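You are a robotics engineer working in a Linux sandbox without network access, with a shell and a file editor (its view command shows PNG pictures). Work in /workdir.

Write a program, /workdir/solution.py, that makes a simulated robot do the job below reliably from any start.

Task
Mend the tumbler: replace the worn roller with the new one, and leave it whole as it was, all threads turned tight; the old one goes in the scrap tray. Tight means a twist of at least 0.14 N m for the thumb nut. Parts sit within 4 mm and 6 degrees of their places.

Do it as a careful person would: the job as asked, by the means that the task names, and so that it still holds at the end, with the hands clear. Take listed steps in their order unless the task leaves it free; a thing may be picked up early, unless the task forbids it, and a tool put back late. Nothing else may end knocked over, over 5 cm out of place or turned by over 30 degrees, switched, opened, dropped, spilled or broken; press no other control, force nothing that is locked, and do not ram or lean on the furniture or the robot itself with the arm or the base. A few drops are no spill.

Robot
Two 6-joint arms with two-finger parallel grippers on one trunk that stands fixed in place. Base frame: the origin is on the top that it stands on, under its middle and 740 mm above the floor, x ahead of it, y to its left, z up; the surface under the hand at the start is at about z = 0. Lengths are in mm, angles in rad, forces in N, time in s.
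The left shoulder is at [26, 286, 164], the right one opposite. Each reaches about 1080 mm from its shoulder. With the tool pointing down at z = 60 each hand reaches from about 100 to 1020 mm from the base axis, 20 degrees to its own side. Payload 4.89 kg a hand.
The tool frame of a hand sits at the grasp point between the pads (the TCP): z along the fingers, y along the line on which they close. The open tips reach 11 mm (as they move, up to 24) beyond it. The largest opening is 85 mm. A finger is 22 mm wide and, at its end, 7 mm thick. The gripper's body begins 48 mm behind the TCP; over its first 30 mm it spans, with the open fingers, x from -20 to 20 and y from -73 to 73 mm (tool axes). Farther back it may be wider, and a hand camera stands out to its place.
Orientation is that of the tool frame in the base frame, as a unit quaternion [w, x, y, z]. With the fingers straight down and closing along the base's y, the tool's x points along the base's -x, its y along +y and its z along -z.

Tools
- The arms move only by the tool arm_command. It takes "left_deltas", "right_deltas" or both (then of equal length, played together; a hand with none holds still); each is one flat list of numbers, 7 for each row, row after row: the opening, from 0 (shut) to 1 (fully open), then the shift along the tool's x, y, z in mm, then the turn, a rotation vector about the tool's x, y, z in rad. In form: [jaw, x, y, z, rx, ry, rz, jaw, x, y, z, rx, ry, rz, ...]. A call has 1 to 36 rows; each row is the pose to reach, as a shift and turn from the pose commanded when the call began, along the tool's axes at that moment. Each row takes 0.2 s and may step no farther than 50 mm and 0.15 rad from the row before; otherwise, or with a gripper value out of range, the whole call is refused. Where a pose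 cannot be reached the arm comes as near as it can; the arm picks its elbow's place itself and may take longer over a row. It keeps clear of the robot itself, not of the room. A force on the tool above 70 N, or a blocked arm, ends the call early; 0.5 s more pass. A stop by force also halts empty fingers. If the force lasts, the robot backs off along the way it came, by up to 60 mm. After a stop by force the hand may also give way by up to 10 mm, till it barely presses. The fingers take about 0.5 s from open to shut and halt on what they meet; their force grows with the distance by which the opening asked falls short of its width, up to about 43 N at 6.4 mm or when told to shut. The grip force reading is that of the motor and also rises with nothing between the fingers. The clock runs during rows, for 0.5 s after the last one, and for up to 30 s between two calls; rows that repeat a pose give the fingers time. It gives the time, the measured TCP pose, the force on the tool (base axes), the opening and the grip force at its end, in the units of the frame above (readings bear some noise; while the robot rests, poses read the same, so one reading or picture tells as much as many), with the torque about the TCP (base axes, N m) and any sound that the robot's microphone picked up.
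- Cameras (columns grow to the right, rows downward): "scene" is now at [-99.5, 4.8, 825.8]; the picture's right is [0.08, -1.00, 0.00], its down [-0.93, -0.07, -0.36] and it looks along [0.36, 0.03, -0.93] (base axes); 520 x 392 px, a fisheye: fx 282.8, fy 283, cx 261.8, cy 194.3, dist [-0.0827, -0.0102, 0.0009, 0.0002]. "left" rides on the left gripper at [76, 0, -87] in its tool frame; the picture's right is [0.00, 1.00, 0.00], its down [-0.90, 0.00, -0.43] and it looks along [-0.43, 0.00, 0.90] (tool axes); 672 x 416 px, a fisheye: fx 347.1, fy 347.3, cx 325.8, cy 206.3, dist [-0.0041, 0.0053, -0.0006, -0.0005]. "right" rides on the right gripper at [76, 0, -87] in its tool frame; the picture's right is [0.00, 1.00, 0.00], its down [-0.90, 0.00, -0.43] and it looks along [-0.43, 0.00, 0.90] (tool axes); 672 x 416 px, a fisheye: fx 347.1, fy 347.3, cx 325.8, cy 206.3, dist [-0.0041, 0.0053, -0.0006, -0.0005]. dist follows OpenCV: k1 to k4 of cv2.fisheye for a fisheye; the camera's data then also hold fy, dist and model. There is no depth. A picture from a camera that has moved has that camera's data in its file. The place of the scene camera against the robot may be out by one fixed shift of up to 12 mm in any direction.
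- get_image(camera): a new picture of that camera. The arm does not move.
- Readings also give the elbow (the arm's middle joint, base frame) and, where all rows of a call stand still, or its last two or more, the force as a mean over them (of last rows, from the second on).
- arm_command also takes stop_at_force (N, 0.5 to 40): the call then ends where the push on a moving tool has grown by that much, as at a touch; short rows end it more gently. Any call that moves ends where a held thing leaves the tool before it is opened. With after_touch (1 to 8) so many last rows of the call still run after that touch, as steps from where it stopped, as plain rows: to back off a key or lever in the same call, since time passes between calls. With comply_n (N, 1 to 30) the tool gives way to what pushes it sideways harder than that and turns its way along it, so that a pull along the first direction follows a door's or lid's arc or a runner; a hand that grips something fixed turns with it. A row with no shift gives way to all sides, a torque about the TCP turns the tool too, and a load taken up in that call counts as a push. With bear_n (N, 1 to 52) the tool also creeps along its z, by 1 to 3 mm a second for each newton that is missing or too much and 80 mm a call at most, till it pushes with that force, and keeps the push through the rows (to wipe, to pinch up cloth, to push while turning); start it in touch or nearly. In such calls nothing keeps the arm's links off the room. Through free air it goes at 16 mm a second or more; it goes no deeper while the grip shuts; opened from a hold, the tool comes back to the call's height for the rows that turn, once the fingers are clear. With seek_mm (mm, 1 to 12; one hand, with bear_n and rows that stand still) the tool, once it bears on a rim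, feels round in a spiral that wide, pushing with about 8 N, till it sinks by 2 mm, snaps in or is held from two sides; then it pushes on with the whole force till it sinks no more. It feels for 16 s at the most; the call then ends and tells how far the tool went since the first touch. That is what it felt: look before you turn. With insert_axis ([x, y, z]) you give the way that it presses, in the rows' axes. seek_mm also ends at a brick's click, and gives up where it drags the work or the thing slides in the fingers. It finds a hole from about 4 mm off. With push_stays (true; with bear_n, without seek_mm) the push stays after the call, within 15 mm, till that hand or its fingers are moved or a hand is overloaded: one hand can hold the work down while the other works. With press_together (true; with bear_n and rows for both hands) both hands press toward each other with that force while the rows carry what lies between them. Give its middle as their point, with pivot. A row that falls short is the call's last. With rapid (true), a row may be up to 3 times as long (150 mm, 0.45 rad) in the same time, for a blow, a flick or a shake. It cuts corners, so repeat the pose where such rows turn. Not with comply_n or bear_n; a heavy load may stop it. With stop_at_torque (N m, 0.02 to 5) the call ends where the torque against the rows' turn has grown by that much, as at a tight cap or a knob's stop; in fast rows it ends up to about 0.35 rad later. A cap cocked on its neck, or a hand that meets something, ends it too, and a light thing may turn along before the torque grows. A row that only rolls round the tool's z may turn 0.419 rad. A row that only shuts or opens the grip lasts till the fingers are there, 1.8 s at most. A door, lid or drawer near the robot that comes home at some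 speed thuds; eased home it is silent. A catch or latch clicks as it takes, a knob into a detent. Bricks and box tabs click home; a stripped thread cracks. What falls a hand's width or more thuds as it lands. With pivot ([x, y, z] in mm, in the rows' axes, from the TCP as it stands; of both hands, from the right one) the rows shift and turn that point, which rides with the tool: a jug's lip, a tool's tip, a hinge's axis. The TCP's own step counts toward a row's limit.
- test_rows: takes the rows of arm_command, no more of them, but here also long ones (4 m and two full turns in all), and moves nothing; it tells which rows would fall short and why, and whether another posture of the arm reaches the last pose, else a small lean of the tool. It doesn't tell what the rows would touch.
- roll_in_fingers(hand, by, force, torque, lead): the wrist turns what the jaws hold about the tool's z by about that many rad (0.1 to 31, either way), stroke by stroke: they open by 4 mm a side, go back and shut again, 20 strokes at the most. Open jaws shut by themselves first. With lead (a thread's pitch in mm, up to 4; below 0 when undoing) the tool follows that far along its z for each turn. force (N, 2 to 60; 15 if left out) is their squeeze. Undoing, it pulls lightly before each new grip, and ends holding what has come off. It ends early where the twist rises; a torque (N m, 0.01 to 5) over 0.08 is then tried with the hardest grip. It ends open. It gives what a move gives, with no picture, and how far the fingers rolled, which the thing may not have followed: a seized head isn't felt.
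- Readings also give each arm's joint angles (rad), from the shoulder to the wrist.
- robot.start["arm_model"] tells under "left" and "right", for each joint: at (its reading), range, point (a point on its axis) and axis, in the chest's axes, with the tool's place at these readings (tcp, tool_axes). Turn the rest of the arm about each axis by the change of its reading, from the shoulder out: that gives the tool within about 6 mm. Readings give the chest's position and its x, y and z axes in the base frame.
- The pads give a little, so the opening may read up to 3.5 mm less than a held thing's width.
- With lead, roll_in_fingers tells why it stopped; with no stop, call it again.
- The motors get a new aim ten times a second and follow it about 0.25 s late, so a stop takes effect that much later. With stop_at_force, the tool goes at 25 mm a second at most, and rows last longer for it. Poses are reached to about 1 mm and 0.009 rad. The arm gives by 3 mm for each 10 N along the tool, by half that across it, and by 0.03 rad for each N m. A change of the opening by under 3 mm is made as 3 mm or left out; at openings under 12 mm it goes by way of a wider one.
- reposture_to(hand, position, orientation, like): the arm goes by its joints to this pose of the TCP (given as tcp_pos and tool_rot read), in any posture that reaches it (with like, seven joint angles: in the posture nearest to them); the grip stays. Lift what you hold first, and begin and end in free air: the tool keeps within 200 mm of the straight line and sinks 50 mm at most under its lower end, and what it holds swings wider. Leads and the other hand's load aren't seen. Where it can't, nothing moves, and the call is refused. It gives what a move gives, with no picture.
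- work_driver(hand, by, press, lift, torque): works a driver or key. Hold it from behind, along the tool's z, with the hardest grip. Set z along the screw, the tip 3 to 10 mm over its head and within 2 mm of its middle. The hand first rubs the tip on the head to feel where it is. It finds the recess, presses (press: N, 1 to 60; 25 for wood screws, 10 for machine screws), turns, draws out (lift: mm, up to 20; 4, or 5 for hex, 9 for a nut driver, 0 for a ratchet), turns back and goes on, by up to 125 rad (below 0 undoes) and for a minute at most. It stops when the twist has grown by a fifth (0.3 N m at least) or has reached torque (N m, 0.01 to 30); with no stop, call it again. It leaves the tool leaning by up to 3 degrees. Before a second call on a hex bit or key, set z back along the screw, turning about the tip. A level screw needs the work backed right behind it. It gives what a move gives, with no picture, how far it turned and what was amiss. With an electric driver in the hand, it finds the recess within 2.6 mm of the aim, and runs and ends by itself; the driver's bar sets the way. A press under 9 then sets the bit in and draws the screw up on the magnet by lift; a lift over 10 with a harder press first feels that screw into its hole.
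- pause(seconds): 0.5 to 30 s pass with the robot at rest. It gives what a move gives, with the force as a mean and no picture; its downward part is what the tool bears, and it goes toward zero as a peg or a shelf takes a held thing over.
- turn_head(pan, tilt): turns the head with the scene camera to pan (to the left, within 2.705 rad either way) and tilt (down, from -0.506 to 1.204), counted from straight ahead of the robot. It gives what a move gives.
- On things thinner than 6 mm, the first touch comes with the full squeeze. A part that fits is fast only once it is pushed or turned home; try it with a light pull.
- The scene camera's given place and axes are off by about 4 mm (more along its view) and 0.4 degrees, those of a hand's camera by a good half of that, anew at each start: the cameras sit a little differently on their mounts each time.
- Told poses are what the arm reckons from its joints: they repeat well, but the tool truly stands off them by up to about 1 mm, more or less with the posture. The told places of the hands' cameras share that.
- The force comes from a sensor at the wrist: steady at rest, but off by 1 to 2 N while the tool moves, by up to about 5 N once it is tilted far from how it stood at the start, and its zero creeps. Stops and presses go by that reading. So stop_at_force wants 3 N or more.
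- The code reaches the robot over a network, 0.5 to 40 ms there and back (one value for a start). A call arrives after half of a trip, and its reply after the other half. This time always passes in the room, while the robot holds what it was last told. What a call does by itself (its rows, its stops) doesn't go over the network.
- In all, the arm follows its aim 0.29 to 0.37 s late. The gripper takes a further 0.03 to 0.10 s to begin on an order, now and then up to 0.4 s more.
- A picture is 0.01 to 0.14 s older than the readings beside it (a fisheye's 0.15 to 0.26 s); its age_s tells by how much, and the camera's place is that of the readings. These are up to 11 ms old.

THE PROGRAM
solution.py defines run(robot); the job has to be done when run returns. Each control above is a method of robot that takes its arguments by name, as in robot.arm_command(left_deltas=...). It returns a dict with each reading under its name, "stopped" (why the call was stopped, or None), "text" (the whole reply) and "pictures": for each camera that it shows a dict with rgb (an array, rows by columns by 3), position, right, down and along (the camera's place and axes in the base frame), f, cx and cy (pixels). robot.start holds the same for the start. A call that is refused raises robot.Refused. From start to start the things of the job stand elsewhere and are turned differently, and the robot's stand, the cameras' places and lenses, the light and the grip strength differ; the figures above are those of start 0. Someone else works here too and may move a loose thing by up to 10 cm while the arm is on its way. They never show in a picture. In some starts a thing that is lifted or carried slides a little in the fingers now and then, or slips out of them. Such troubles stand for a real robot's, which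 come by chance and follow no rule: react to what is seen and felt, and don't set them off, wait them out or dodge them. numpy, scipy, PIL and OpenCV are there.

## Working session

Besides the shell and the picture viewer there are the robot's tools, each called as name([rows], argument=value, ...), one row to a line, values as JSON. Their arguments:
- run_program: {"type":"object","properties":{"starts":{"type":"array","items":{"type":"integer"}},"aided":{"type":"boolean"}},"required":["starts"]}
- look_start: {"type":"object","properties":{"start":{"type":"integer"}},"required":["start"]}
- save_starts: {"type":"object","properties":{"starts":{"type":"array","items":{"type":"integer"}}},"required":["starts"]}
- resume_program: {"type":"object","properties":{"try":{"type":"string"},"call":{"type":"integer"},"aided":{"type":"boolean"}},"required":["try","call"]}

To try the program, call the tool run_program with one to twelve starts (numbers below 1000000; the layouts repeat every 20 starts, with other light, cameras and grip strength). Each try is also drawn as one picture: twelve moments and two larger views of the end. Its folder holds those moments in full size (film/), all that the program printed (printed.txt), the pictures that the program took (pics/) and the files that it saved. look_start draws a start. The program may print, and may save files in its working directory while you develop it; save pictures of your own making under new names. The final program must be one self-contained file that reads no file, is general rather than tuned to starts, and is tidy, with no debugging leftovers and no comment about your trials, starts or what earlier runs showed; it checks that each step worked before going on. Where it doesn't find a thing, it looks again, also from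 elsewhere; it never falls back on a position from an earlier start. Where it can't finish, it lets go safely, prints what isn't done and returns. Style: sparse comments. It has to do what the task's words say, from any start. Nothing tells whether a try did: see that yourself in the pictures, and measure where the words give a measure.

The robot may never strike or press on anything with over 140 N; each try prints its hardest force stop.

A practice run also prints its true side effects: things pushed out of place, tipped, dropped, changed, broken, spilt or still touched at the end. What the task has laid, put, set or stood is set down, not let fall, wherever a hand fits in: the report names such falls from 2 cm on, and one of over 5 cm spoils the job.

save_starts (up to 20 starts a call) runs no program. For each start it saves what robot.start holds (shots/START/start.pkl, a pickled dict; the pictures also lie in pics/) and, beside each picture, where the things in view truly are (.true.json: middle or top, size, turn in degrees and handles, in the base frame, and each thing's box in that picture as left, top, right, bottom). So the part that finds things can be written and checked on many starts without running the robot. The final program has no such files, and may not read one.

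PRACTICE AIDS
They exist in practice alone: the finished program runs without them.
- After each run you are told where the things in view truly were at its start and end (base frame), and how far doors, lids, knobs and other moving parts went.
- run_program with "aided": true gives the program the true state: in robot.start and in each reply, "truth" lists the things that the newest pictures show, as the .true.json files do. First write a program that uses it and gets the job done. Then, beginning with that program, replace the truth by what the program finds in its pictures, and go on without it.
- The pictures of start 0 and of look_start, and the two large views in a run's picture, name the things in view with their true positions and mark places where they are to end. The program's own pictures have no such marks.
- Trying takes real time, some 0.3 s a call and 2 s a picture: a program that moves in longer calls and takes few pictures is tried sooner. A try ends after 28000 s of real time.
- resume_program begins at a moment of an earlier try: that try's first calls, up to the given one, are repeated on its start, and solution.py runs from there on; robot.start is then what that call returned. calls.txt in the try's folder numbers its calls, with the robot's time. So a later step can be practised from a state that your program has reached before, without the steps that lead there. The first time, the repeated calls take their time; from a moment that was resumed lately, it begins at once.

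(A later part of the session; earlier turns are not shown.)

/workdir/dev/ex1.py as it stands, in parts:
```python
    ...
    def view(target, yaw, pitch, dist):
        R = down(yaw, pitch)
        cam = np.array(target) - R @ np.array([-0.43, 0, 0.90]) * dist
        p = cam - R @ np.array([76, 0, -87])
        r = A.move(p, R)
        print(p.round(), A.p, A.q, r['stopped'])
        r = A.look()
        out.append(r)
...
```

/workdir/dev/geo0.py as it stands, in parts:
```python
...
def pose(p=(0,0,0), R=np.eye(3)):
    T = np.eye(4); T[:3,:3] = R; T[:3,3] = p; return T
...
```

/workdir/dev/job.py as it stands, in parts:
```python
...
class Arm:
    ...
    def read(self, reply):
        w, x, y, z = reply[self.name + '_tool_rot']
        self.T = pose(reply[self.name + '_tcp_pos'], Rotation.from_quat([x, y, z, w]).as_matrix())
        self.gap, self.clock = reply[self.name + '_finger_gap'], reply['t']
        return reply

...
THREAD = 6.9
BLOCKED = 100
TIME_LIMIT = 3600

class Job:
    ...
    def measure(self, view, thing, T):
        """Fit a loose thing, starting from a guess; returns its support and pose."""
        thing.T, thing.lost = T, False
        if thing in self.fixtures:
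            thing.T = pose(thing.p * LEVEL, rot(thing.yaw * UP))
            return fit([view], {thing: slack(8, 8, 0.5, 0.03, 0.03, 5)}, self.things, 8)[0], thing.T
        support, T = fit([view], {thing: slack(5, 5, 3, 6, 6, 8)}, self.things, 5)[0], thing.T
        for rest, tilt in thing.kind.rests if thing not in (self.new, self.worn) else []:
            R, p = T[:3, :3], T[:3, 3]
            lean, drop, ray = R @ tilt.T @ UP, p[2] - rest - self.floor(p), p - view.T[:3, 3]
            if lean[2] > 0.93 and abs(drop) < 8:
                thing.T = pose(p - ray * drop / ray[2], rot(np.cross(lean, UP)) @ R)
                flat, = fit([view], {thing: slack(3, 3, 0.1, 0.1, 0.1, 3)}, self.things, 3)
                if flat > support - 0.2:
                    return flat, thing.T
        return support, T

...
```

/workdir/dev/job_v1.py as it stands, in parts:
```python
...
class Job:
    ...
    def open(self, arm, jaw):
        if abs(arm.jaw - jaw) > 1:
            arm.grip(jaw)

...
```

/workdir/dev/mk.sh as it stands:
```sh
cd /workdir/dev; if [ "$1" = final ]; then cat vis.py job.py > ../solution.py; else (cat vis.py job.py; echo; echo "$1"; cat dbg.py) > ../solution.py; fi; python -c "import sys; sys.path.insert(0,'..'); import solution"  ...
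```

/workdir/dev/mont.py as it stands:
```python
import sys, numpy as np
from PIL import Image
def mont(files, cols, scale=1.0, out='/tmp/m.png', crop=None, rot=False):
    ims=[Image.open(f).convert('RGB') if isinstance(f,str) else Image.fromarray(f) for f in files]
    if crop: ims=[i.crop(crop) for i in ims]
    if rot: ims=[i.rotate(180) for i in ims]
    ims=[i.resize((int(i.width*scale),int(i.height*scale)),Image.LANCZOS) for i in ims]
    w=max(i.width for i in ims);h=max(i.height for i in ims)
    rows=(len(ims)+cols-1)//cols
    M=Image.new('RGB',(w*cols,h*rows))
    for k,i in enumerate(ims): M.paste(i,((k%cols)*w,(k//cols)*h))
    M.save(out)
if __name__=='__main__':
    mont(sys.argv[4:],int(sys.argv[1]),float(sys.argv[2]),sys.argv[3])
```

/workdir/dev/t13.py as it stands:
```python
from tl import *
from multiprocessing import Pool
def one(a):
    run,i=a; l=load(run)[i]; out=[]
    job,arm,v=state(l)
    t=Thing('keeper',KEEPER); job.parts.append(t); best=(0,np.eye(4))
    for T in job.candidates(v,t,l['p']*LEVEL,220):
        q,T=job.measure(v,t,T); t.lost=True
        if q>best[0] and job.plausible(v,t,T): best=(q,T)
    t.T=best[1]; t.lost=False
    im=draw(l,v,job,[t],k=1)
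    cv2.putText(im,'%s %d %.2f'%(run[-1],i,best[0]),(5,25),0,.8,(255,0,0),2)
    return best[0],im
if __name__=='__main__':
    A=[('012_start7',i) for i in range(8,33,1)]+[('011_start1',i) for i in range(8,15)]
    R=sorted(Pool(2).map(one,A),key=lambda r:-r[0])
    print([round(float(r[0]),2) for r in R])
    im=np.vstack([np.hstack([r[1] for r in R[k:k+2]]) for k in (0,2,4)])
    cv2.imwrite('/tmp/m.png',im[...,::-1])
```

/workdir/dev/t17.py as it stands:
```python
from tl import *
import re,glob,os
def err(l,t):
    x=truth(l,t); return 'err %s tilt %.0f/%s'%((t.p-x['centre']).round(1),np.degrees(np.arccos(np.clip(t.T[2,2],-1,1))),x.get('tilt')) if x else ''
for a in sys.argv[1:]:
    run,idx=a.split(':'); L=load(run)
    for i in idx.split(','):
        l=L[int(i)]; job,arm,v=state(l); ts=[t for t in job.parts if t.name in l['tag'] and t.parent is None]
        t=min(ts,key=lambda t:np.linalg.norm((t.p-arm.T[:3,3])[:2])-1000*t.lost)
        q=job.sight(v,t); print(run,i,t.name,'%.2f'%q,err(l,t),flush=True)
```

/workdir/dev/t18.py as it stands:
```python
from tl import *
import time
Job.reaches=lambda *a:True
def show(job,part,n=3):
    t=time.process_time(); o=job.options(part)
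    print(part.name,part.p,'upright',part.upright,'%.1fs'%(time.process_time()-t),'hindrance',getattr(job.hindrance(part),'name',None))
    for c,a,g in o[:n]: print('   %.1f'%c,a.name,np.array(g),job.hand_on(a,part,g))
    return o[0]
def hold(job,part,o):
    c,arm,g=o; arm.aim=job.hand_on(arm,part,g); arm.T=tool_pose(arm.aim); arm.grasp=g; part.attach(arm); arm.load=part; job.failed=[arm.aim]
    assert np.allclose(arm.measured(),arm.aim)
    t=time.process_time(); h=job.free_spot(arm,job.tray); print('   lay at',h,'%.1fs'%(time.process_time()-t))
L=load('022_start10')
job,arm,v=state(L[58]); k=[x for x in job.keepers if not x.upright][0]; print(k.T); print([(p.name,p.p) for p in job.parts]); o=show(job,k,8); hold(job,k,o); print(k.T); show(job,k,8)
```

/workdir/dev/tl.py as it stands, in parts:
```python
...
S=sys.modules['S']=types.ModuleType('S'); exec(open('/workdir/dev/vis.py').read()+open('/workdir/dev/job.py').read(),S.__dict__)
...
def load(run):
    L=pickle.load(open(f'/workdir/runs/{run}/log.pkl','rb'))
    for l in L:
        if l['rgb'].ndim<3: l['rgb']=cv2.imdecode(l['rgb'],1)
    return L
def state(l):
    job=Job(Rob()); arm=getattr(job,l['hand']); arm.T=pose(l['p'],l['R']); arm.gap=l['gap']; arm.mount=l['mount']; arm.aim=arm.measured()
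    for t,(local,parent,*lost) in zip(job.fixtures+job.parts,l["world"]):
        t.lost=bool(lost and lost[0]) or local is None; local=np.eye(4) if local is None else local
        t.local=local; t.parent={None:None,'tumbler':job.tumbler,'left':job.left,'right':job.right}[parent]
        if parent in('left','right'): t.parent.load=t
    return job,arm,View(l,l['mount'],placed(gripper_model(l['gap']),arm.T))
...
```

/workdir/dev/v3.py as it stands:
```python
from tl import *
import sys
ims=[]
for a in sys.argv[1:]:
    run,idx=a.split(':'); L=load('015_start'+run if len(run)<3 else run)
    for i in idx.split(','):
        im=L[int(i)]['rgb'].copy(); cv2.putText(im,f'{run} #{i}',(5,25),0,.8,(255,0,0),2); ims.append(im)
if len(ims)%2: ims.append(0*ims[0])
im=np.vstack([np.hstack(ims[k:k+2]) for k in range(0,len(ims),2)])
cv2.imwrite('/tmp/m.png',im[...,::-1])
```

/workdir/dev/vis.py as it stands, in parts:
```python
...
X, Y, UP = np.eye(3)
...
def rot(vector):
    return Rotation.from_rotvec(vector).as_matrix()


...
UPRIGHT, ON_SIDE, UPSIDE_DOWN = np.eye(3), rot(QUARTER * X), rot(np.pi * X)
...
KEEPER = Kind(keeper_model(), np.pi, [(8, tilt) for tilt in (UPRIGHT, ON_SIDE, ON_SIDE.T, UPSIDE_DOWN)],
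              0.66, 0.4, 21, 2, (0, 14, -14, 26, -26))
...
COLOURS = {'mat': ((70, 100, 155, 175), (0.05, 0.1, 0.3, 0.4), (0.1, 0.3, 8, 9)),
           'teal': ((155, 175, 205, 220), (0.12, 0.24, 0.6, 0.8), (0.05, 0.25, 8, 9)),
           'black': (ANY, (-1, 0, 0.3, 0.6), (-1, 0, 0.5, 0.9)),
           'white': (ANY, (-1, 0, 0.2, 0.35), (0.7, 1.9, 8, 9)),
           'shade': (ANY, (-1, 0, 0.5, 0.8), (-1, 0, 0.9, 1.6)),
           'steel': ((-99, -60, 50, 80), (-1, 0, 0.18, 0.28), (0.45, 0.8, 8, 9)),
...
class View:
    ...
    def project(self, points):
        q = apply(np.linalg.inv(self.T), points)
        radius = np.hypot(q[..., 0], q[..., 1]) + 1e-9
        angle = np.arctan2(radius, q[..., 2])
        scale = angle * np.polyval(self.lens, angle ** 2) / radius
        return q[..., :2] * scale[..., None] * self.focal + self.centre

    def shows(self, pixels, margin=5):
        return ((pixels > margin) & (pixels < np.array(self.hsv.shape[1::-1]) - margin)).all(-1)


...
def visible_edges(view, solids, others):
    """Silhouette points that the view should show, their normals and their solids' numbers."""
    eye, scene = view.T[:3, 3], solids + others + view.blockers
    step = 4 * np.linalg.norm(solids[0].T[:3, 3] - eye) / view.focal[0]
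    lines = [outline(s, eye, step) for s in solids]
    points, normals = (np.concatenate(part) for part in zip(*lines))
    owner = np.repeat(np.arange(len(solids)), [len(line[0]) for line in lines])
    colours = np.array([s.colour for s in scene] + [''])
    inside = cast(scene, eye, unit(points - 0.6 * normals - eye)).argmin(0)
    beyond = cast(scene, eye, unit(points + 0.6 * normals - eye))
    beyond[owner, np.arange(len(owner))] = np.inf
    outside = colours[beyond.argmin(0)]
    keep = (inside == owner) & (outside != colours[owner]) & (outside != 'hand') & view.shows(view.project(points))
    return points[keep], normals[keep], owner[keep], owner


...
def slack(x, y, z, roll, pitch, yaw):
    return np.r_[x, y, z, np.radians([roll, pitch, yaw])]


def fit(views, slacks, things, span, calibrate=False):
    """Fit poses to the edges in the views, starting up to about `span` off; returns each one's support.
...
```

View /tmp/m.png

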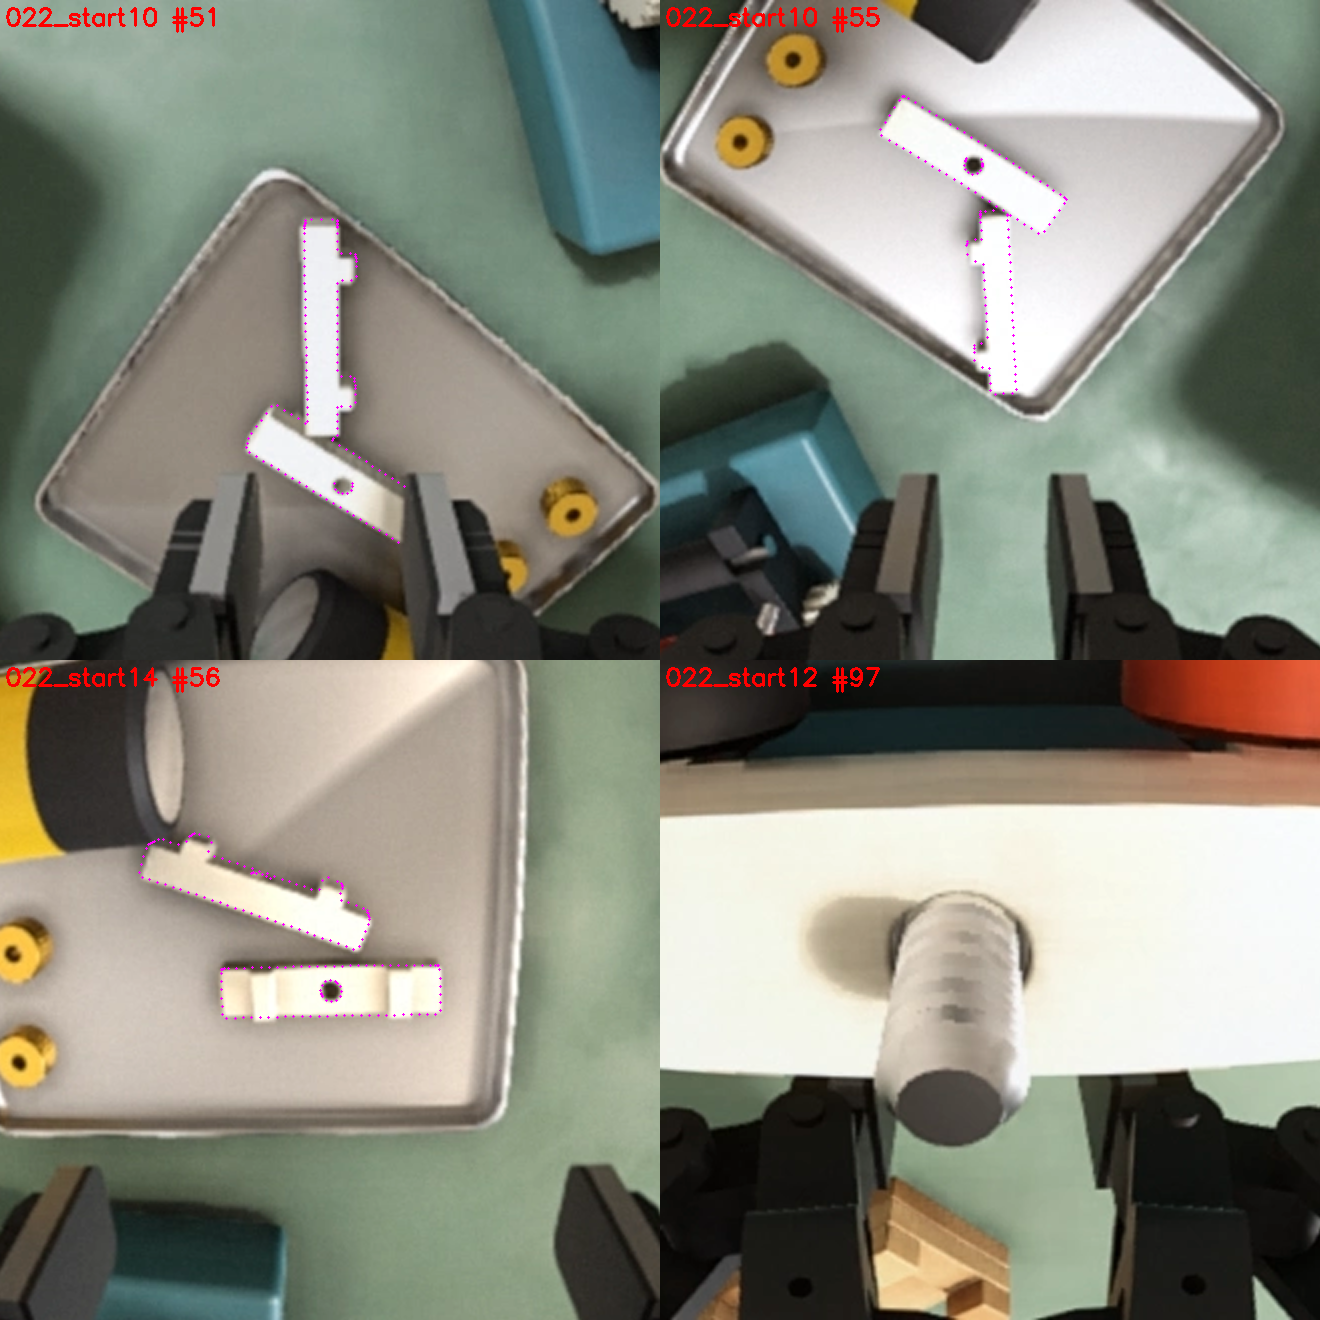

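```bash
cd /workdir/dev; python - <<'E'
s=open('job.py').read()
s=s.replace("""                flat, = fit([view], {thing: slack(3, 3, 0.1, 0.1, 0.1, 3)}, self.things, 3)
                if flat > support - 0.2:
                    return flat, thing.T
""","""                return fit([view], {thing: slack(3, 3, 0.1, 0.1, 0.1, 3)}, self.things, 3)[0], thing.T
""")
open('job.py','w').write(s)
E
ls -la ../runs/*/log.pkl | awk '{print $NF}' | tr '\n' ' '
cat > t19.py <<'E'
from tl import *
import glob
S.COLOURS['ivory']=COLOURS['white']
M0=list(KEEPER.model); M1=M0[:2]+[s._replace(colour='ivory') for s in M0[2:]]
for f in sorted(glob.glob('/workdir/runs/01[57]*/log.pkl')+glob.glob('/workdir/runs/022*/log.pkl')):
    run=f.split('/')[-2]; L=load(run); nup=0
    for i,l in enumerate(L):
        if 'keeper' not in (l['tag'] or ''): continue
        for x in l['truth'] or []:
            if x['name']!='bearing keeper' or x['centre'][2]>13 or x.get('tilt') not in (0,180): continue
            if np.linalg.norm(l['p'][:2]-x['centre'][:2])>70: continue
            if x['tilt']==0:
                nup+=1
                if nup%4!=1: continue
            job,arm,v=state(l); t=min(job.keepers,key=lambda t:np.linalg.norm(t.p-x['centre'])-1000*t.lost)
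            if t.parent is not None: continue
            r=[]
            for M in (M0,M1):
                KEEPER.model=M
                for tilt in (UPRIGHT,UPSIDE_DOWN):
                    r.append(job.measure(v,t,pose(x['centre'],rot(np.radians(x['yaw']+90)*UP)@tilt))[0])
            print(run,i,x['tilt'],'z %.0f'%l['p'][2],np.round(r,2),flush=True)
E
python t19.py | sort -k3,3n -k5,5n
```

```text
../runs/005_start0/log.pkl ../runs/005_start1/log.pkl ../runs/005_start12/log.pkl ../runs/005_start17/log.pkl ../runs/005_start3/log.pkl ../runs/005_start6/log.pkl ../runs/008_start22/log.pkl ../runs/008_start23/log.pkl ../runs/008_start27/log.pkl ../runs/008_start29/log.pkl ../runs/008_start31/log.pkl ../runs/010_start0/log.pkl ../runs/010_start1/log.pkl ../runs/010_start7/log.pkl ../runs/011_start1/log.pkl ../runs/012_start7/log.pkl ../runs/013_start19/log.pkl ../runs/014_start10/log.pkl ../runs/014_start11/log.pkl ../runs/014_start12/log.pkl ../runs/014_start16/log.pkl ../runs/014_start18/log.pkl ../runs/014_start19/log.pkl ../runs/014_start3/log.pkl ../runs/014_start4/log.pkl ../runs/014_start5/log.pkl ../runs/014_start6/log.pkl ../runs/015_start0/log.pkl ../runs/015_start1/log.pkl ../runs/015_start13/log.pkl ../runs/015_start14/log.pkl ../runs/015_start15/log.pkl ../runs/015_start17/log.pkl ../runs/015_start9/log.pkl ../runs/017_start0/log.pkl ../runs/017_start1/log.pkl ../runs/017_start14/log.pkl ../runs/017_start17/log.pkl ../runs/017_start19/log.pkl ../runs/017_start7/log.pkl ../runs/017_start8/log.pkl ../runs/017_start9/log.pkl ../runs/019_start39/log.pkl ../runs/022_start0/log.pkl ../runs/022_start1/log.pkl ../runs/022_start10/log.pkl ../runs/022_start12/log.pkl ../runs/022_start14/log.pkl ../runs/022_start17/log.pkl ../runs/022_start19/log.pkl ../runs/022_start7/log.pkl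 022_start1 72 0 z 27 [0.63 0.65 0.63 0.49]
022_start10 71 0 z 37 [0.21 0.21 0.21 0.21]
015_start9 33 0 z 41 [0.67 0.41 0.67 0.29]
022_start10 63 0 z 41 [0.34 0.32 0.34 0.32]
022_start10 67 0 z 41 [0.54 0.42 0.54 0.32]
022_start12 53 0 z 41 [0.71 0.48 0.71 0.35]
022_start12 74 0 z 41 [0.84 0.6  0.84 0.43]
015_start15 43 0 z 42 [0.64 0.39 0.64 0.31]
015_start15 41 0 z 141 [0.71 0.   0.71 0.  ]
015_start17 21 0 z 141 [0.8  0.79 0.8  0.57]
015_start0 21 0 z 142 [0.84 0.85 0.84 0.61]
015_start0 32 0 z 142 [0.61 0.75 0.61 0.57]
015_start13 21 0 z 142 [0.86 0.81 0.86 0.58]
015_start13 32 0 z 142 [0.71 0.75 0.71 0.55]
015_start13 36 0 z 142 [0.86 0.77 0.86 0.55]
015_start14 24 0 z 142 [0.83 0.77 0.83 0.56]
015_start15 28 0 z 142 [0.9  0.83 0.9  0.6 ]
015_start15 39 0 z 142 [0.72 0.73 0.72 0.55]
015_start9 20 0 z 142 [0.84 0.7  0.84 0.5 ]
017_start9 35 0 z 142 [0.88 0.77 0.88 0.55]
022_start0 22 0 z 142 [0.88 0.8  0.88 0.58]
022_start1 22 0 z 142 [0.92 0.81 0.92 0.58]
022_start1 52 0 z 142 [0.92 0.82 0.92 0.6 ]
022_start1 68 0 z 142 [0.85 0.83 0.85 0.62]
022_start10 48 0 z 142 [0.88 0.86 0.88 0.61]
022_start10 51 0 z 142 [0.71 0.65 0.71 0.48]
022_start12 22 0 z 142 [0.88 0.79 0.88 0.56]
022_start12 49 0 z 142 [0.91 0.79 0.91 0.57]
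022_start12 60 0 z 142 [0.61 0.47 0.58 0.37]
022_start12 65 0 z 142 [0.85 0.83 0.85 0.58]
022_start12 69 0 z 142 [0.61 0.43 0.58 0.34]
022_start12 80 0 z 142 [0.68 0.69 0.68 0.5 ]
022_start14 24 0 z 142 [0.87 0.76 0.87 0.55]
022_start17 22 0 z 142 [0.84 0.84 0.84 0.6 ]
022_start17 54 0 z 142 [0.84 0.7  0.84 0.51]
022_start19 22 0 z 142 [0.89 0.84 0.89 0.6 ]
022_start7 22 0 z 142 [0.84 0.74 0.84 0.53]
022_start7 55 0 z 142 [0.83 0.71 0.83 0.51]
015_start0 36 0 z 143 [0.85 0.83 0.85 0.6 ]
022_start10 59 0 z 143 [0.85 0.   0.85 0.07]
022_start17 57 0 z 144 [0.66 0.53 0.66 0.38]
022_start1 58 0 z 146 [0.57 0.62 0.57 0.49]
022_start12 51 0 z 149 [0.76 0.64 0.76 0.47]
022_start1 64 0 z 190 [0.83 0.66 0.83 0.62]
022_start10 55 0 z 190 [0 0 0 0]
022_start10 21 0 z 191 [0.91 0.86 0.91 0.67]
022_start14 51 180 z 24 [0.2  0.33 0.19 0.32]
015_start14 38 180 z 27 [0.32 0.46 0.31 0.47]
022_start14 55 180 z 27 [0.21 0.33 0.2  0.3 ]
015_start14 44 180 z 29 [0.33 0.48 0.31 0.47]
022_start1 61 180 z 29 [0.18 0.35 0.17 0.31]
022_start12 61 180 z 30 [0.36 0.35 0.37 0.31]
022_start14 59 180 z 30 [0.13 0.46 0.13 0.39]
022_start1 57 180 z 32 [0.4  0.58 0.4  0.46]
015_start14 39 180 z 138 [0.32 0.39 0.32 0.46]
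015_start14 42 180 z 141 [0.36 0.53 0.36 0.51]
015_start14 47 180 z 141 [0.39 0.51 0.38 0.49]
015_start14 51 180 z 141 [0.44 0.6  0.45 0.61]
015_start14 54 180 z 141 [0.44 0.51 0.44 0.49]
022_start1 56 180 z 141 [0.72 0.86 0.72 0.69]
015_start14 36 180 z 142 [0.38 0.51 0.37 0.51]
015_start14 37 180 z 142 [0.44 0.51 0.44 0.48]
015_start14 41 180 z 142 [0.81 0.9  0.81 0.73]
015_start14 43 180 z 142 [0.42 0.51 0.42 0.48]
015_start14 48 180 z 142 [0.82 0.87 0.82 0.69]
015_start14 49 180 z 142 [0.43 0.56 0.42 0.58]
015_start14 50 180 z 142 [0.48 0.52 0.48 0.5 ]
015_start14 52 180 z 142 [0.82 0.88 0.82 0.71]
015_start14 53 180 z 142 [0.41 0.52 0.4  0.5 ]
022_start1 59 180 z 142 [0.79 0.89 0.79 0.71]
022_start1 60 180 z 142 [0.44 0.57 0.44 0.53]
022_start12 59 180 z 142 [0.35 0.55 0.35 0.5 ]
022_start14 50 180 z 142 [0.47 0.53 0.47 0.48]
022_start14 53 180 z 142 [0.43 0.52 0.43 0.5 ]
022_start14 54 180 z 142 [0.38 0.52 0.38 0.5 ]
022_start14 56 180 z 142 [0.41 0.51 0.41 0.5 ]
022_start14 58 180 z 142 [0.44 0.58 0.41 0.51]
015_start14 45 180 z 143 [0.42 0.44 0.42 0.44]
015_start14 55 180 z 143 [0.4 0.5 0.4 0.5]
022_start14 49 180 z 149 [0.73 0.77 0.73 0.64]
015_start14 40 180 z 190 [0.8  0.85 0.8  0.73]
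015_start14 46 180 z 190 [0.87 0.9  0.87 0.76]
022_start14 57 180 z 190 [0.69 0.78 0.69 0.66]
```

```bash
cd /workdir/dev; grep -n "keeper" ../runs/022_start14/out.txt | cut -c1-160 | head -24; python v3.py 022_start14:24,46,49,53
```

```text
46:544 == remove keeper
48:  546 #20 sight keeper True q [0.87] [62.2 -0.4 83.3] err [-0.5  0.5  0.9] -0 tilt 0/0
49:  #20 around keeper right [] yaw -0.09 [ 0.   0.   0.   0.  16.3  0. ] err [-0.5  0.5  0.9] -0 tilt 0/0
51:INJECTED drop keeper [ 317.1 -239.9  149.2    0.     0.     0. ]
53:remove keeper: injected drop
54:562 == locate keeper
55:  562 #21 sight keeper True q [0.51, 0.46, '..', 26, 0.72] [ 335.9 -300.5   12. ] err [-0.1 -0.5 -0. ] -74 tilt 90/90
56:562 == remove keeper
58:  576 #22 sight keeper True q [0.85] [-62.   -0.5  83.9] err [-0.5 -0.5  0.5] 0 tilt 0/0
59:  #22 around keeper right [] yaw -0.10 [ 0.   0.   0.   0.  16.3  0. ] err [-0.5 -0.5  0.5] 0 tilt 0/0
64:  606 #24 sight keeper True q [0.87, 0.87] [ 330.4 -252.2   12. ] err [-0.6 -0.2 -0. ] -0 tilt 0/0
145:913 == install keeper
146:  920 #47 sight keeper True q [0.89, 0.88] [ 330.6 -252.3   12. ] err [-0.4 -0.3 -0. ] -0 tilt 0/0
147:  #48 around keeper right [0.74, 0.7] yaw -0.00 [ 0.   0.  -0.   0.  16.3  0. ] err [-0.3 -0.3 -0. ] -0 tilt 0/0
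149:INJECTED drop keeper [ 308.2 -182.1  149.1   -0.     0.    -0. ]
151:install keeper: injected drop
152:936 == locate keeper
153:  936 #49 sight keeper True q [0.78, 0.74, '..', 15, 0.8] [ 312.8 -162.5    8. ] err [-0.2 -0.5  0. ] 0 tilt 180/180
154:936 == install keeper
155:  949 #50 sight keeper True q [0.56, 0.53, '..', 34, 0.56] [ 312.7 -161.8    8. ] err [-0.3  0.2  0. ] 0 tilt 180/180
156:  #51 around keeper right [0.35, 0.34] yaw 0.86 [ 0.   4.7  0.   0.  72.3  0. ] err [0.1 0.4 0.1] 0 tilt 180/180
161:  991 #53 sight keeper True q [0.69] [ 313.8 -263.1   11.3] err [-1.2  1.9 -0.7] -2 tilt 163/180
162:991 == install keeper
163:  993 #54 sight keeper True q [0.7] [ 314.1 -263.3   11.1] err [-0.9  1.7 -0.9] -1 tilt 164/180
```

View /tmp/m.png

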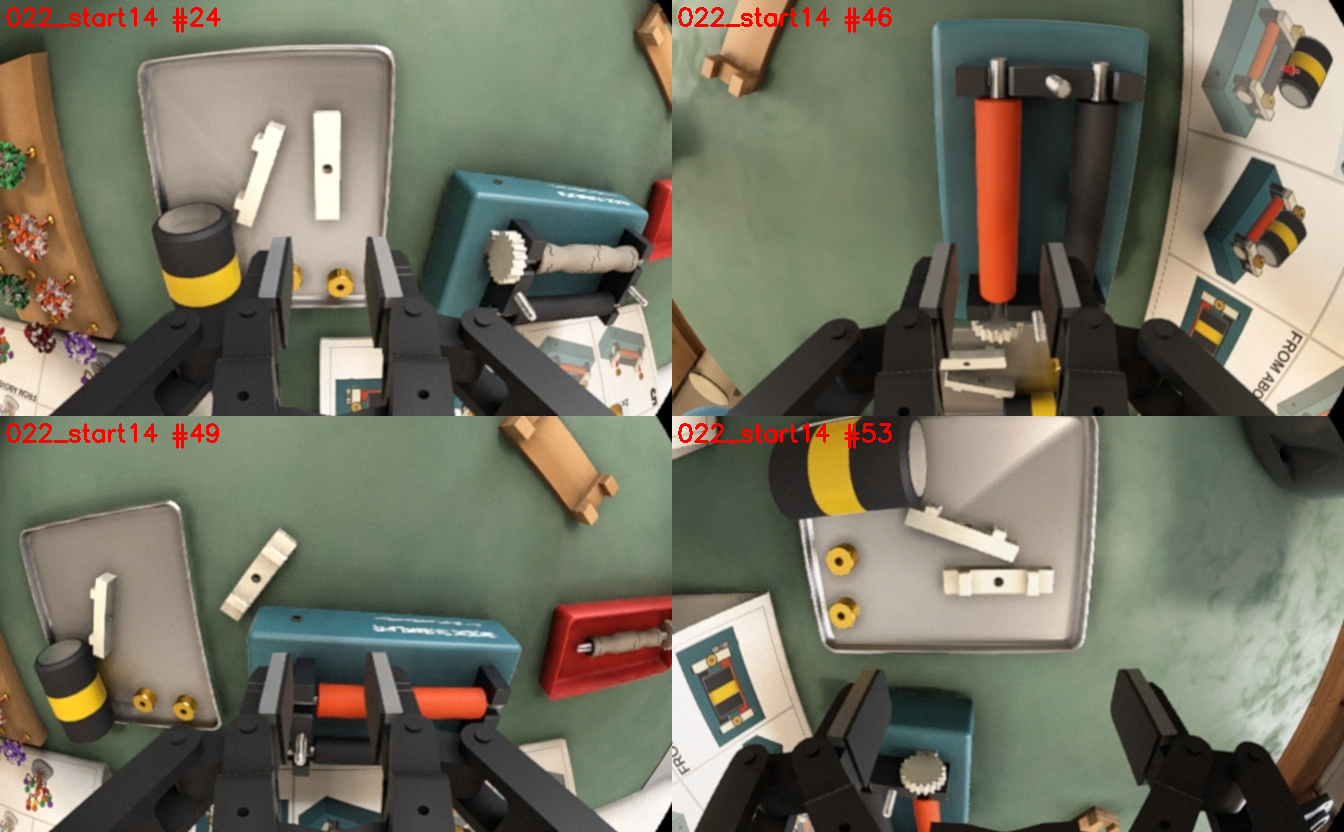

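```bash
cd /workdir/dev; python - <<'E'
s=open('job.py').read()
s=s.replace("""                return fit([view], {thing: slack(3, 3, 0.1, 0.1, 0.1, 3)}, self.things, 3)[0], thing.T
""","""                support, = fit([view], {thing: slack(3, 3, 0.1, 0.1, 0.1, 3)}, self.things, 3)
                return support / (1 - FAINT_TABS * (tilt is UPSIDE_DOWN)), thing.T
""")
s=s.replace("BLOCKED = 100\n","FAINT_TABS = 0.19  # the support that an upturned keeper loses to its tabs, white on white\nBLOCKED = 100\n")
s=s.replace('"""Fit a loose thing, starting from a guess; returns its support and pose."""','"""Fit a loose thing from a guess, lying flat if it nearly does; returns its support and pose."""')
open('job.py','w').write(s)
s=open('vis.py').read()
s=s.replace("""    keep = (inside == owner) & (outside != colours[owner]) & (outside != 'hand') & view.shows(view.project(points))
""","""    distinct = (outside != colours[owner]) | (outside == 'white')
    keep = (inside == owner) & distinct & (outside != 'hand') & view.shows(view.project(points))
""")
open('vis.py','w').write(s)
E
sed -i 's/np.linalg.norm((t.p-arm.T\[:3,3\])\[:2\])-1000\*t.lost/-500*(not t.upright)-1000*t.lost/' t17.py
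(python t17.py 022_start1:54,55,56,60,63,64,65,67 022_start14:49,50,53,54,56,57,58,62,63,64,66 > /tmp/a.txt &  python t17.py 022_start10:50,51,53,54,55,56,62,65,66,69,70 > /tmp/b.txt; head -13 t14.py > t18.py; cat >> t18.py <<'E'
L=load('022_start10')
job,arm,v=state(L[58]); k=[x for x in job.keepers if not x.upright][0]; o=show(job,k,1); hold(job,k,o); print(k.T); hold(job,k,show(job,k,3)); print(k.T); show(job,k,2)
E
python t18.py >> /tmp/b.txt; wait); cat /tmp/a.txt /tmp/b.txt
```

```text
022_start1 54 keeper 0.78 err [ 1.5 -0.9  0. ] tilt 180/180
022_start1 55 keeper 0.76 err [ 1.5 -1.5 -0. ] tilt 180/180
022_start1 56 keeper 0.85 err [ 1.3 -0.6 -0. ] tilt 180/180
022_start1 60 keeper 0.66 err [ 0.7 -1.3  0. ] tilt 180/180
022_start1 63 keeper 0.49 err [ 0.7  0.  -0. ] tilt 90/90
022_start1 64 keeper 0.62 err [1.  0.4 0. ] tilt 90/90
022_start1 65 keeper 0.48 err [ 0.1 -0.1 -0. ] tilt 90/90
022_start1 67 keeper 0.51 err [ 0.1 -0.1 -0. ] tilt 90/90
022_start14 49 keeper 0.79 err [-0.2 -0.4  0. ] tilt 180/180
022_start14 50 keeper 0.00 err [-0.1 -0.5 -0. ] tilt 90/90
022_start14 53 keeper 0.44 err [-0.7  0.6 -0. ] tilt 90/90
022_start14 54 keeper 0.44 err [-0.5  0.3 -0. ] tilt 90/90
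022_start14 56 keeper 0.61 err [-1.1  0.6  0. ] tilt 180/180
022_start14 57 keeper 0.81 err [-0.3  0.7 -0. ] tilt 180/180
022_start14 58 keeper 0.54 err [101.5  30.6  -0. ] tilt 0/90
022_start14 62 keeper 0.52 err [-0.4  0.2  0. ] tilt 90/90
022_start14 63 keeper 0.68 err [0.3 0.  0. ] tilt 90/90
022_start14 64 keeper 0.49 err [-0.8  0.2  0. ] tilt 90/90
022_start14 66 keeper 0.47 err [-0.7  0.  -0. ] tilt 90/90
022_start10 50 keeper 0.68 err [ 0.5 -0.2  0. ] tilt 90/90
022_start10 51 keeper 0.53 err [ 1.3 -1.8  0. ] tilt 90/90
022_start10 53 keeper 0.54 err [-0.7  0.1  0. ] tilt 0/90
022_start10 54 keeper 0.52 err [0.2 0.6 0. ] tilt 90/90
022_start10 55 keeper 0.00 err [0.2 0.5 0. ] tilt 90/90
022_start10 56 keeper 0.74 err [0.2 1.  0. ] tilt 90/90
022_start10 62 keeper 0.52 err [-0.8 -0.   0. ] tilt 0/90
022_start10 65 keeper 0.53 err [-0.4  0.8  0. ] tilt 90/90
022_start10 66 keeper 0.52 err [0.2 0.6 0. ] tilt 90/90
022_start10 69 keeper 0.49 err [0.8 0.4 0. ] tilt 90/90
022_start10 70 keeper 0.54 err [0.8 0.5 0. ] tilt 90/90
keeper [ 254.12 -245.51   12.01] upright False 0.1s hindrance None
   0.4 right [ 0.    3.14 -0.01 -0.   10.26  0.  ] [ 254.28 -245.37   31.5    -0.89   -0.01   -0.  ]
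   lay at [ 312.24 -254.12   31.72   -0.      0.     -0.  ] 5.6s
[[  -1.      0.     -0.    312.25]
 [   0.      0.01   -1.   -254.12]
 [  -0.     -1.     -0.01   12.22]
 [   0.      0.      0.      1.  ]]
keeper [ 312.25 -254.12   12.22] upright False 0.1s hindrance None
   -2.3 right [ 0.   -1.57  0.   -0.5  72.26  1.  ] [ 312.22 -260.79   24.44    1.57    0.     -0.5 ]
   0.3 right [ 0.    3.14 -0.    0.   10.44  0.  ] [ 312.25 -254.12   31.72   -0.      0.      0.  ]
   1.3 right [ 0.    0.    0.   -0.   10.44  0.  ] [ 312.25 -254.12   31.72    3.14    0.      0.  ]
   lay at [ 257.61 -243.74   23.05    1.57    0.      0.8 ] 3.7s
[[  -1.     -0.     -0.    257.57]
 [   0.     -0.96   -0.28 -253.72]
 [  -0.     -0.28    0.96   13.35]
 [   0.      0.      0.      1.  ]]
keeper [ 257.57 -253.72   13.35] upright True 0.1s hindrance None
   1.5 right [ 0.    3.14 -0.01  0.02 18.47  0.  ] [ 257.96 -253.39   37.33   -0.     -0.01    0.02]
   1.9 right [-14.     3.14  -0.04   0.04  18.47   0.  ] [ 244.64 -252.69   37.29   -0.     -0.04    0.04]
```

```bash
cd /workdir/dev; python - <<'E'
s=open('job.py').read()
s=s.replace("return support / (1 - FAINT_TABS * (tilt is UPSIDE_DOWN)), thing.T","return support / (1 if tilt is UPRIGHT else FALLEN), thing.T")
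s=s.replace("FAINT_TABS = 0.19  # the support that an upturned keeper loses to its tabs, white on white\n","FALLEN = 0.81  # how clearly a part that has fallen over shows, against an upright one\n")
open('job.py','w').write(s)
E
(python t17.py 022_start1:63,64,65,67 022_start14:56,62,63,64,66 022_start10:50,51,53,54,62,69 > /tmp/a.txt &  timeout 500 python t13.py > /tmp/b.txt 2>&1; wait); cat /tmp/a.txt; tail -20 /tmp/b.txt
sh mk.sh "DROP_RATE=0.8; SEED='b'; TIME_LIMIT=2400; PLAN=lambda r: {'install keeper': 2, 'install thumb nut': 2, r.choice(['remove keeper','remove thumb nut','install barrel','install new roller','remove worn roller']): 1}"
```

```text
022_start1 63 keeper 0.60 err [ 0.7  0.  -0. ] tilt 90/90
022_start1 64 keeper 0.76 err [1.  0.4 0. ] tilt 90/90
022_start1 65 keeper 0.60 err [ 0.1 -0.1 -0. ] tilt 90/90
022_start1 67 keeper 0.63 err [ 0.1 -0.1 -0. ] tilt 90/90
022_start14 56 keeper 0.61 err [-1.1  0.6  0. ] tilt 180/180
022_start14 62 keeper 0.64 err [-0.4  0.2  0. ] tilt 90/90
022_start14 63 keeper 0.84 err [0.3 0.  0. ] tilt 90/90
022_start14 64 keeper 0.61 err [-0.8  0.2  0. ] tilt 90/90
022_start14 66 keeper 0.58 err [-0.7  0.  -0. ] tilt 90/90
022_start10 50 keeper 0.83 err [ 0.5 -0.2  0. ] tilt 90/90
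022_start10 51 keeper 0.65 err [ 1.3 -1.8  0. ] tilt 90/90
022_start10 53 keeper 0.54 err [ 0.7 -0.9  0. ] tilt 90/90
022_start10 54 keeper 0.64 err [0.2 0.6 0. ] tilt 90/90
022_start10 62 keeper 0.54 err [ 0.3 -0.6  0. ] tilt 90/90
022_start10 69 keeper 0.61 err [0.8 0.4 0. ] tilt 90/90
[0.45, 0.43, 0.42, 0.36, 0.36, 0.34, 0.32, 0.32, 0.31, 0.27, 0.27, 0.27, 0.25, 0.25, 0.24, 0.24, 0.23, 0.23, 0.22, 0.22, 0.21, 0.21, 0.19, 0.15, 0.15, 0.14, 0.12, 0.12, 0.1, 0.09, 0.05, 0.0]
1252 ../solution.py
```

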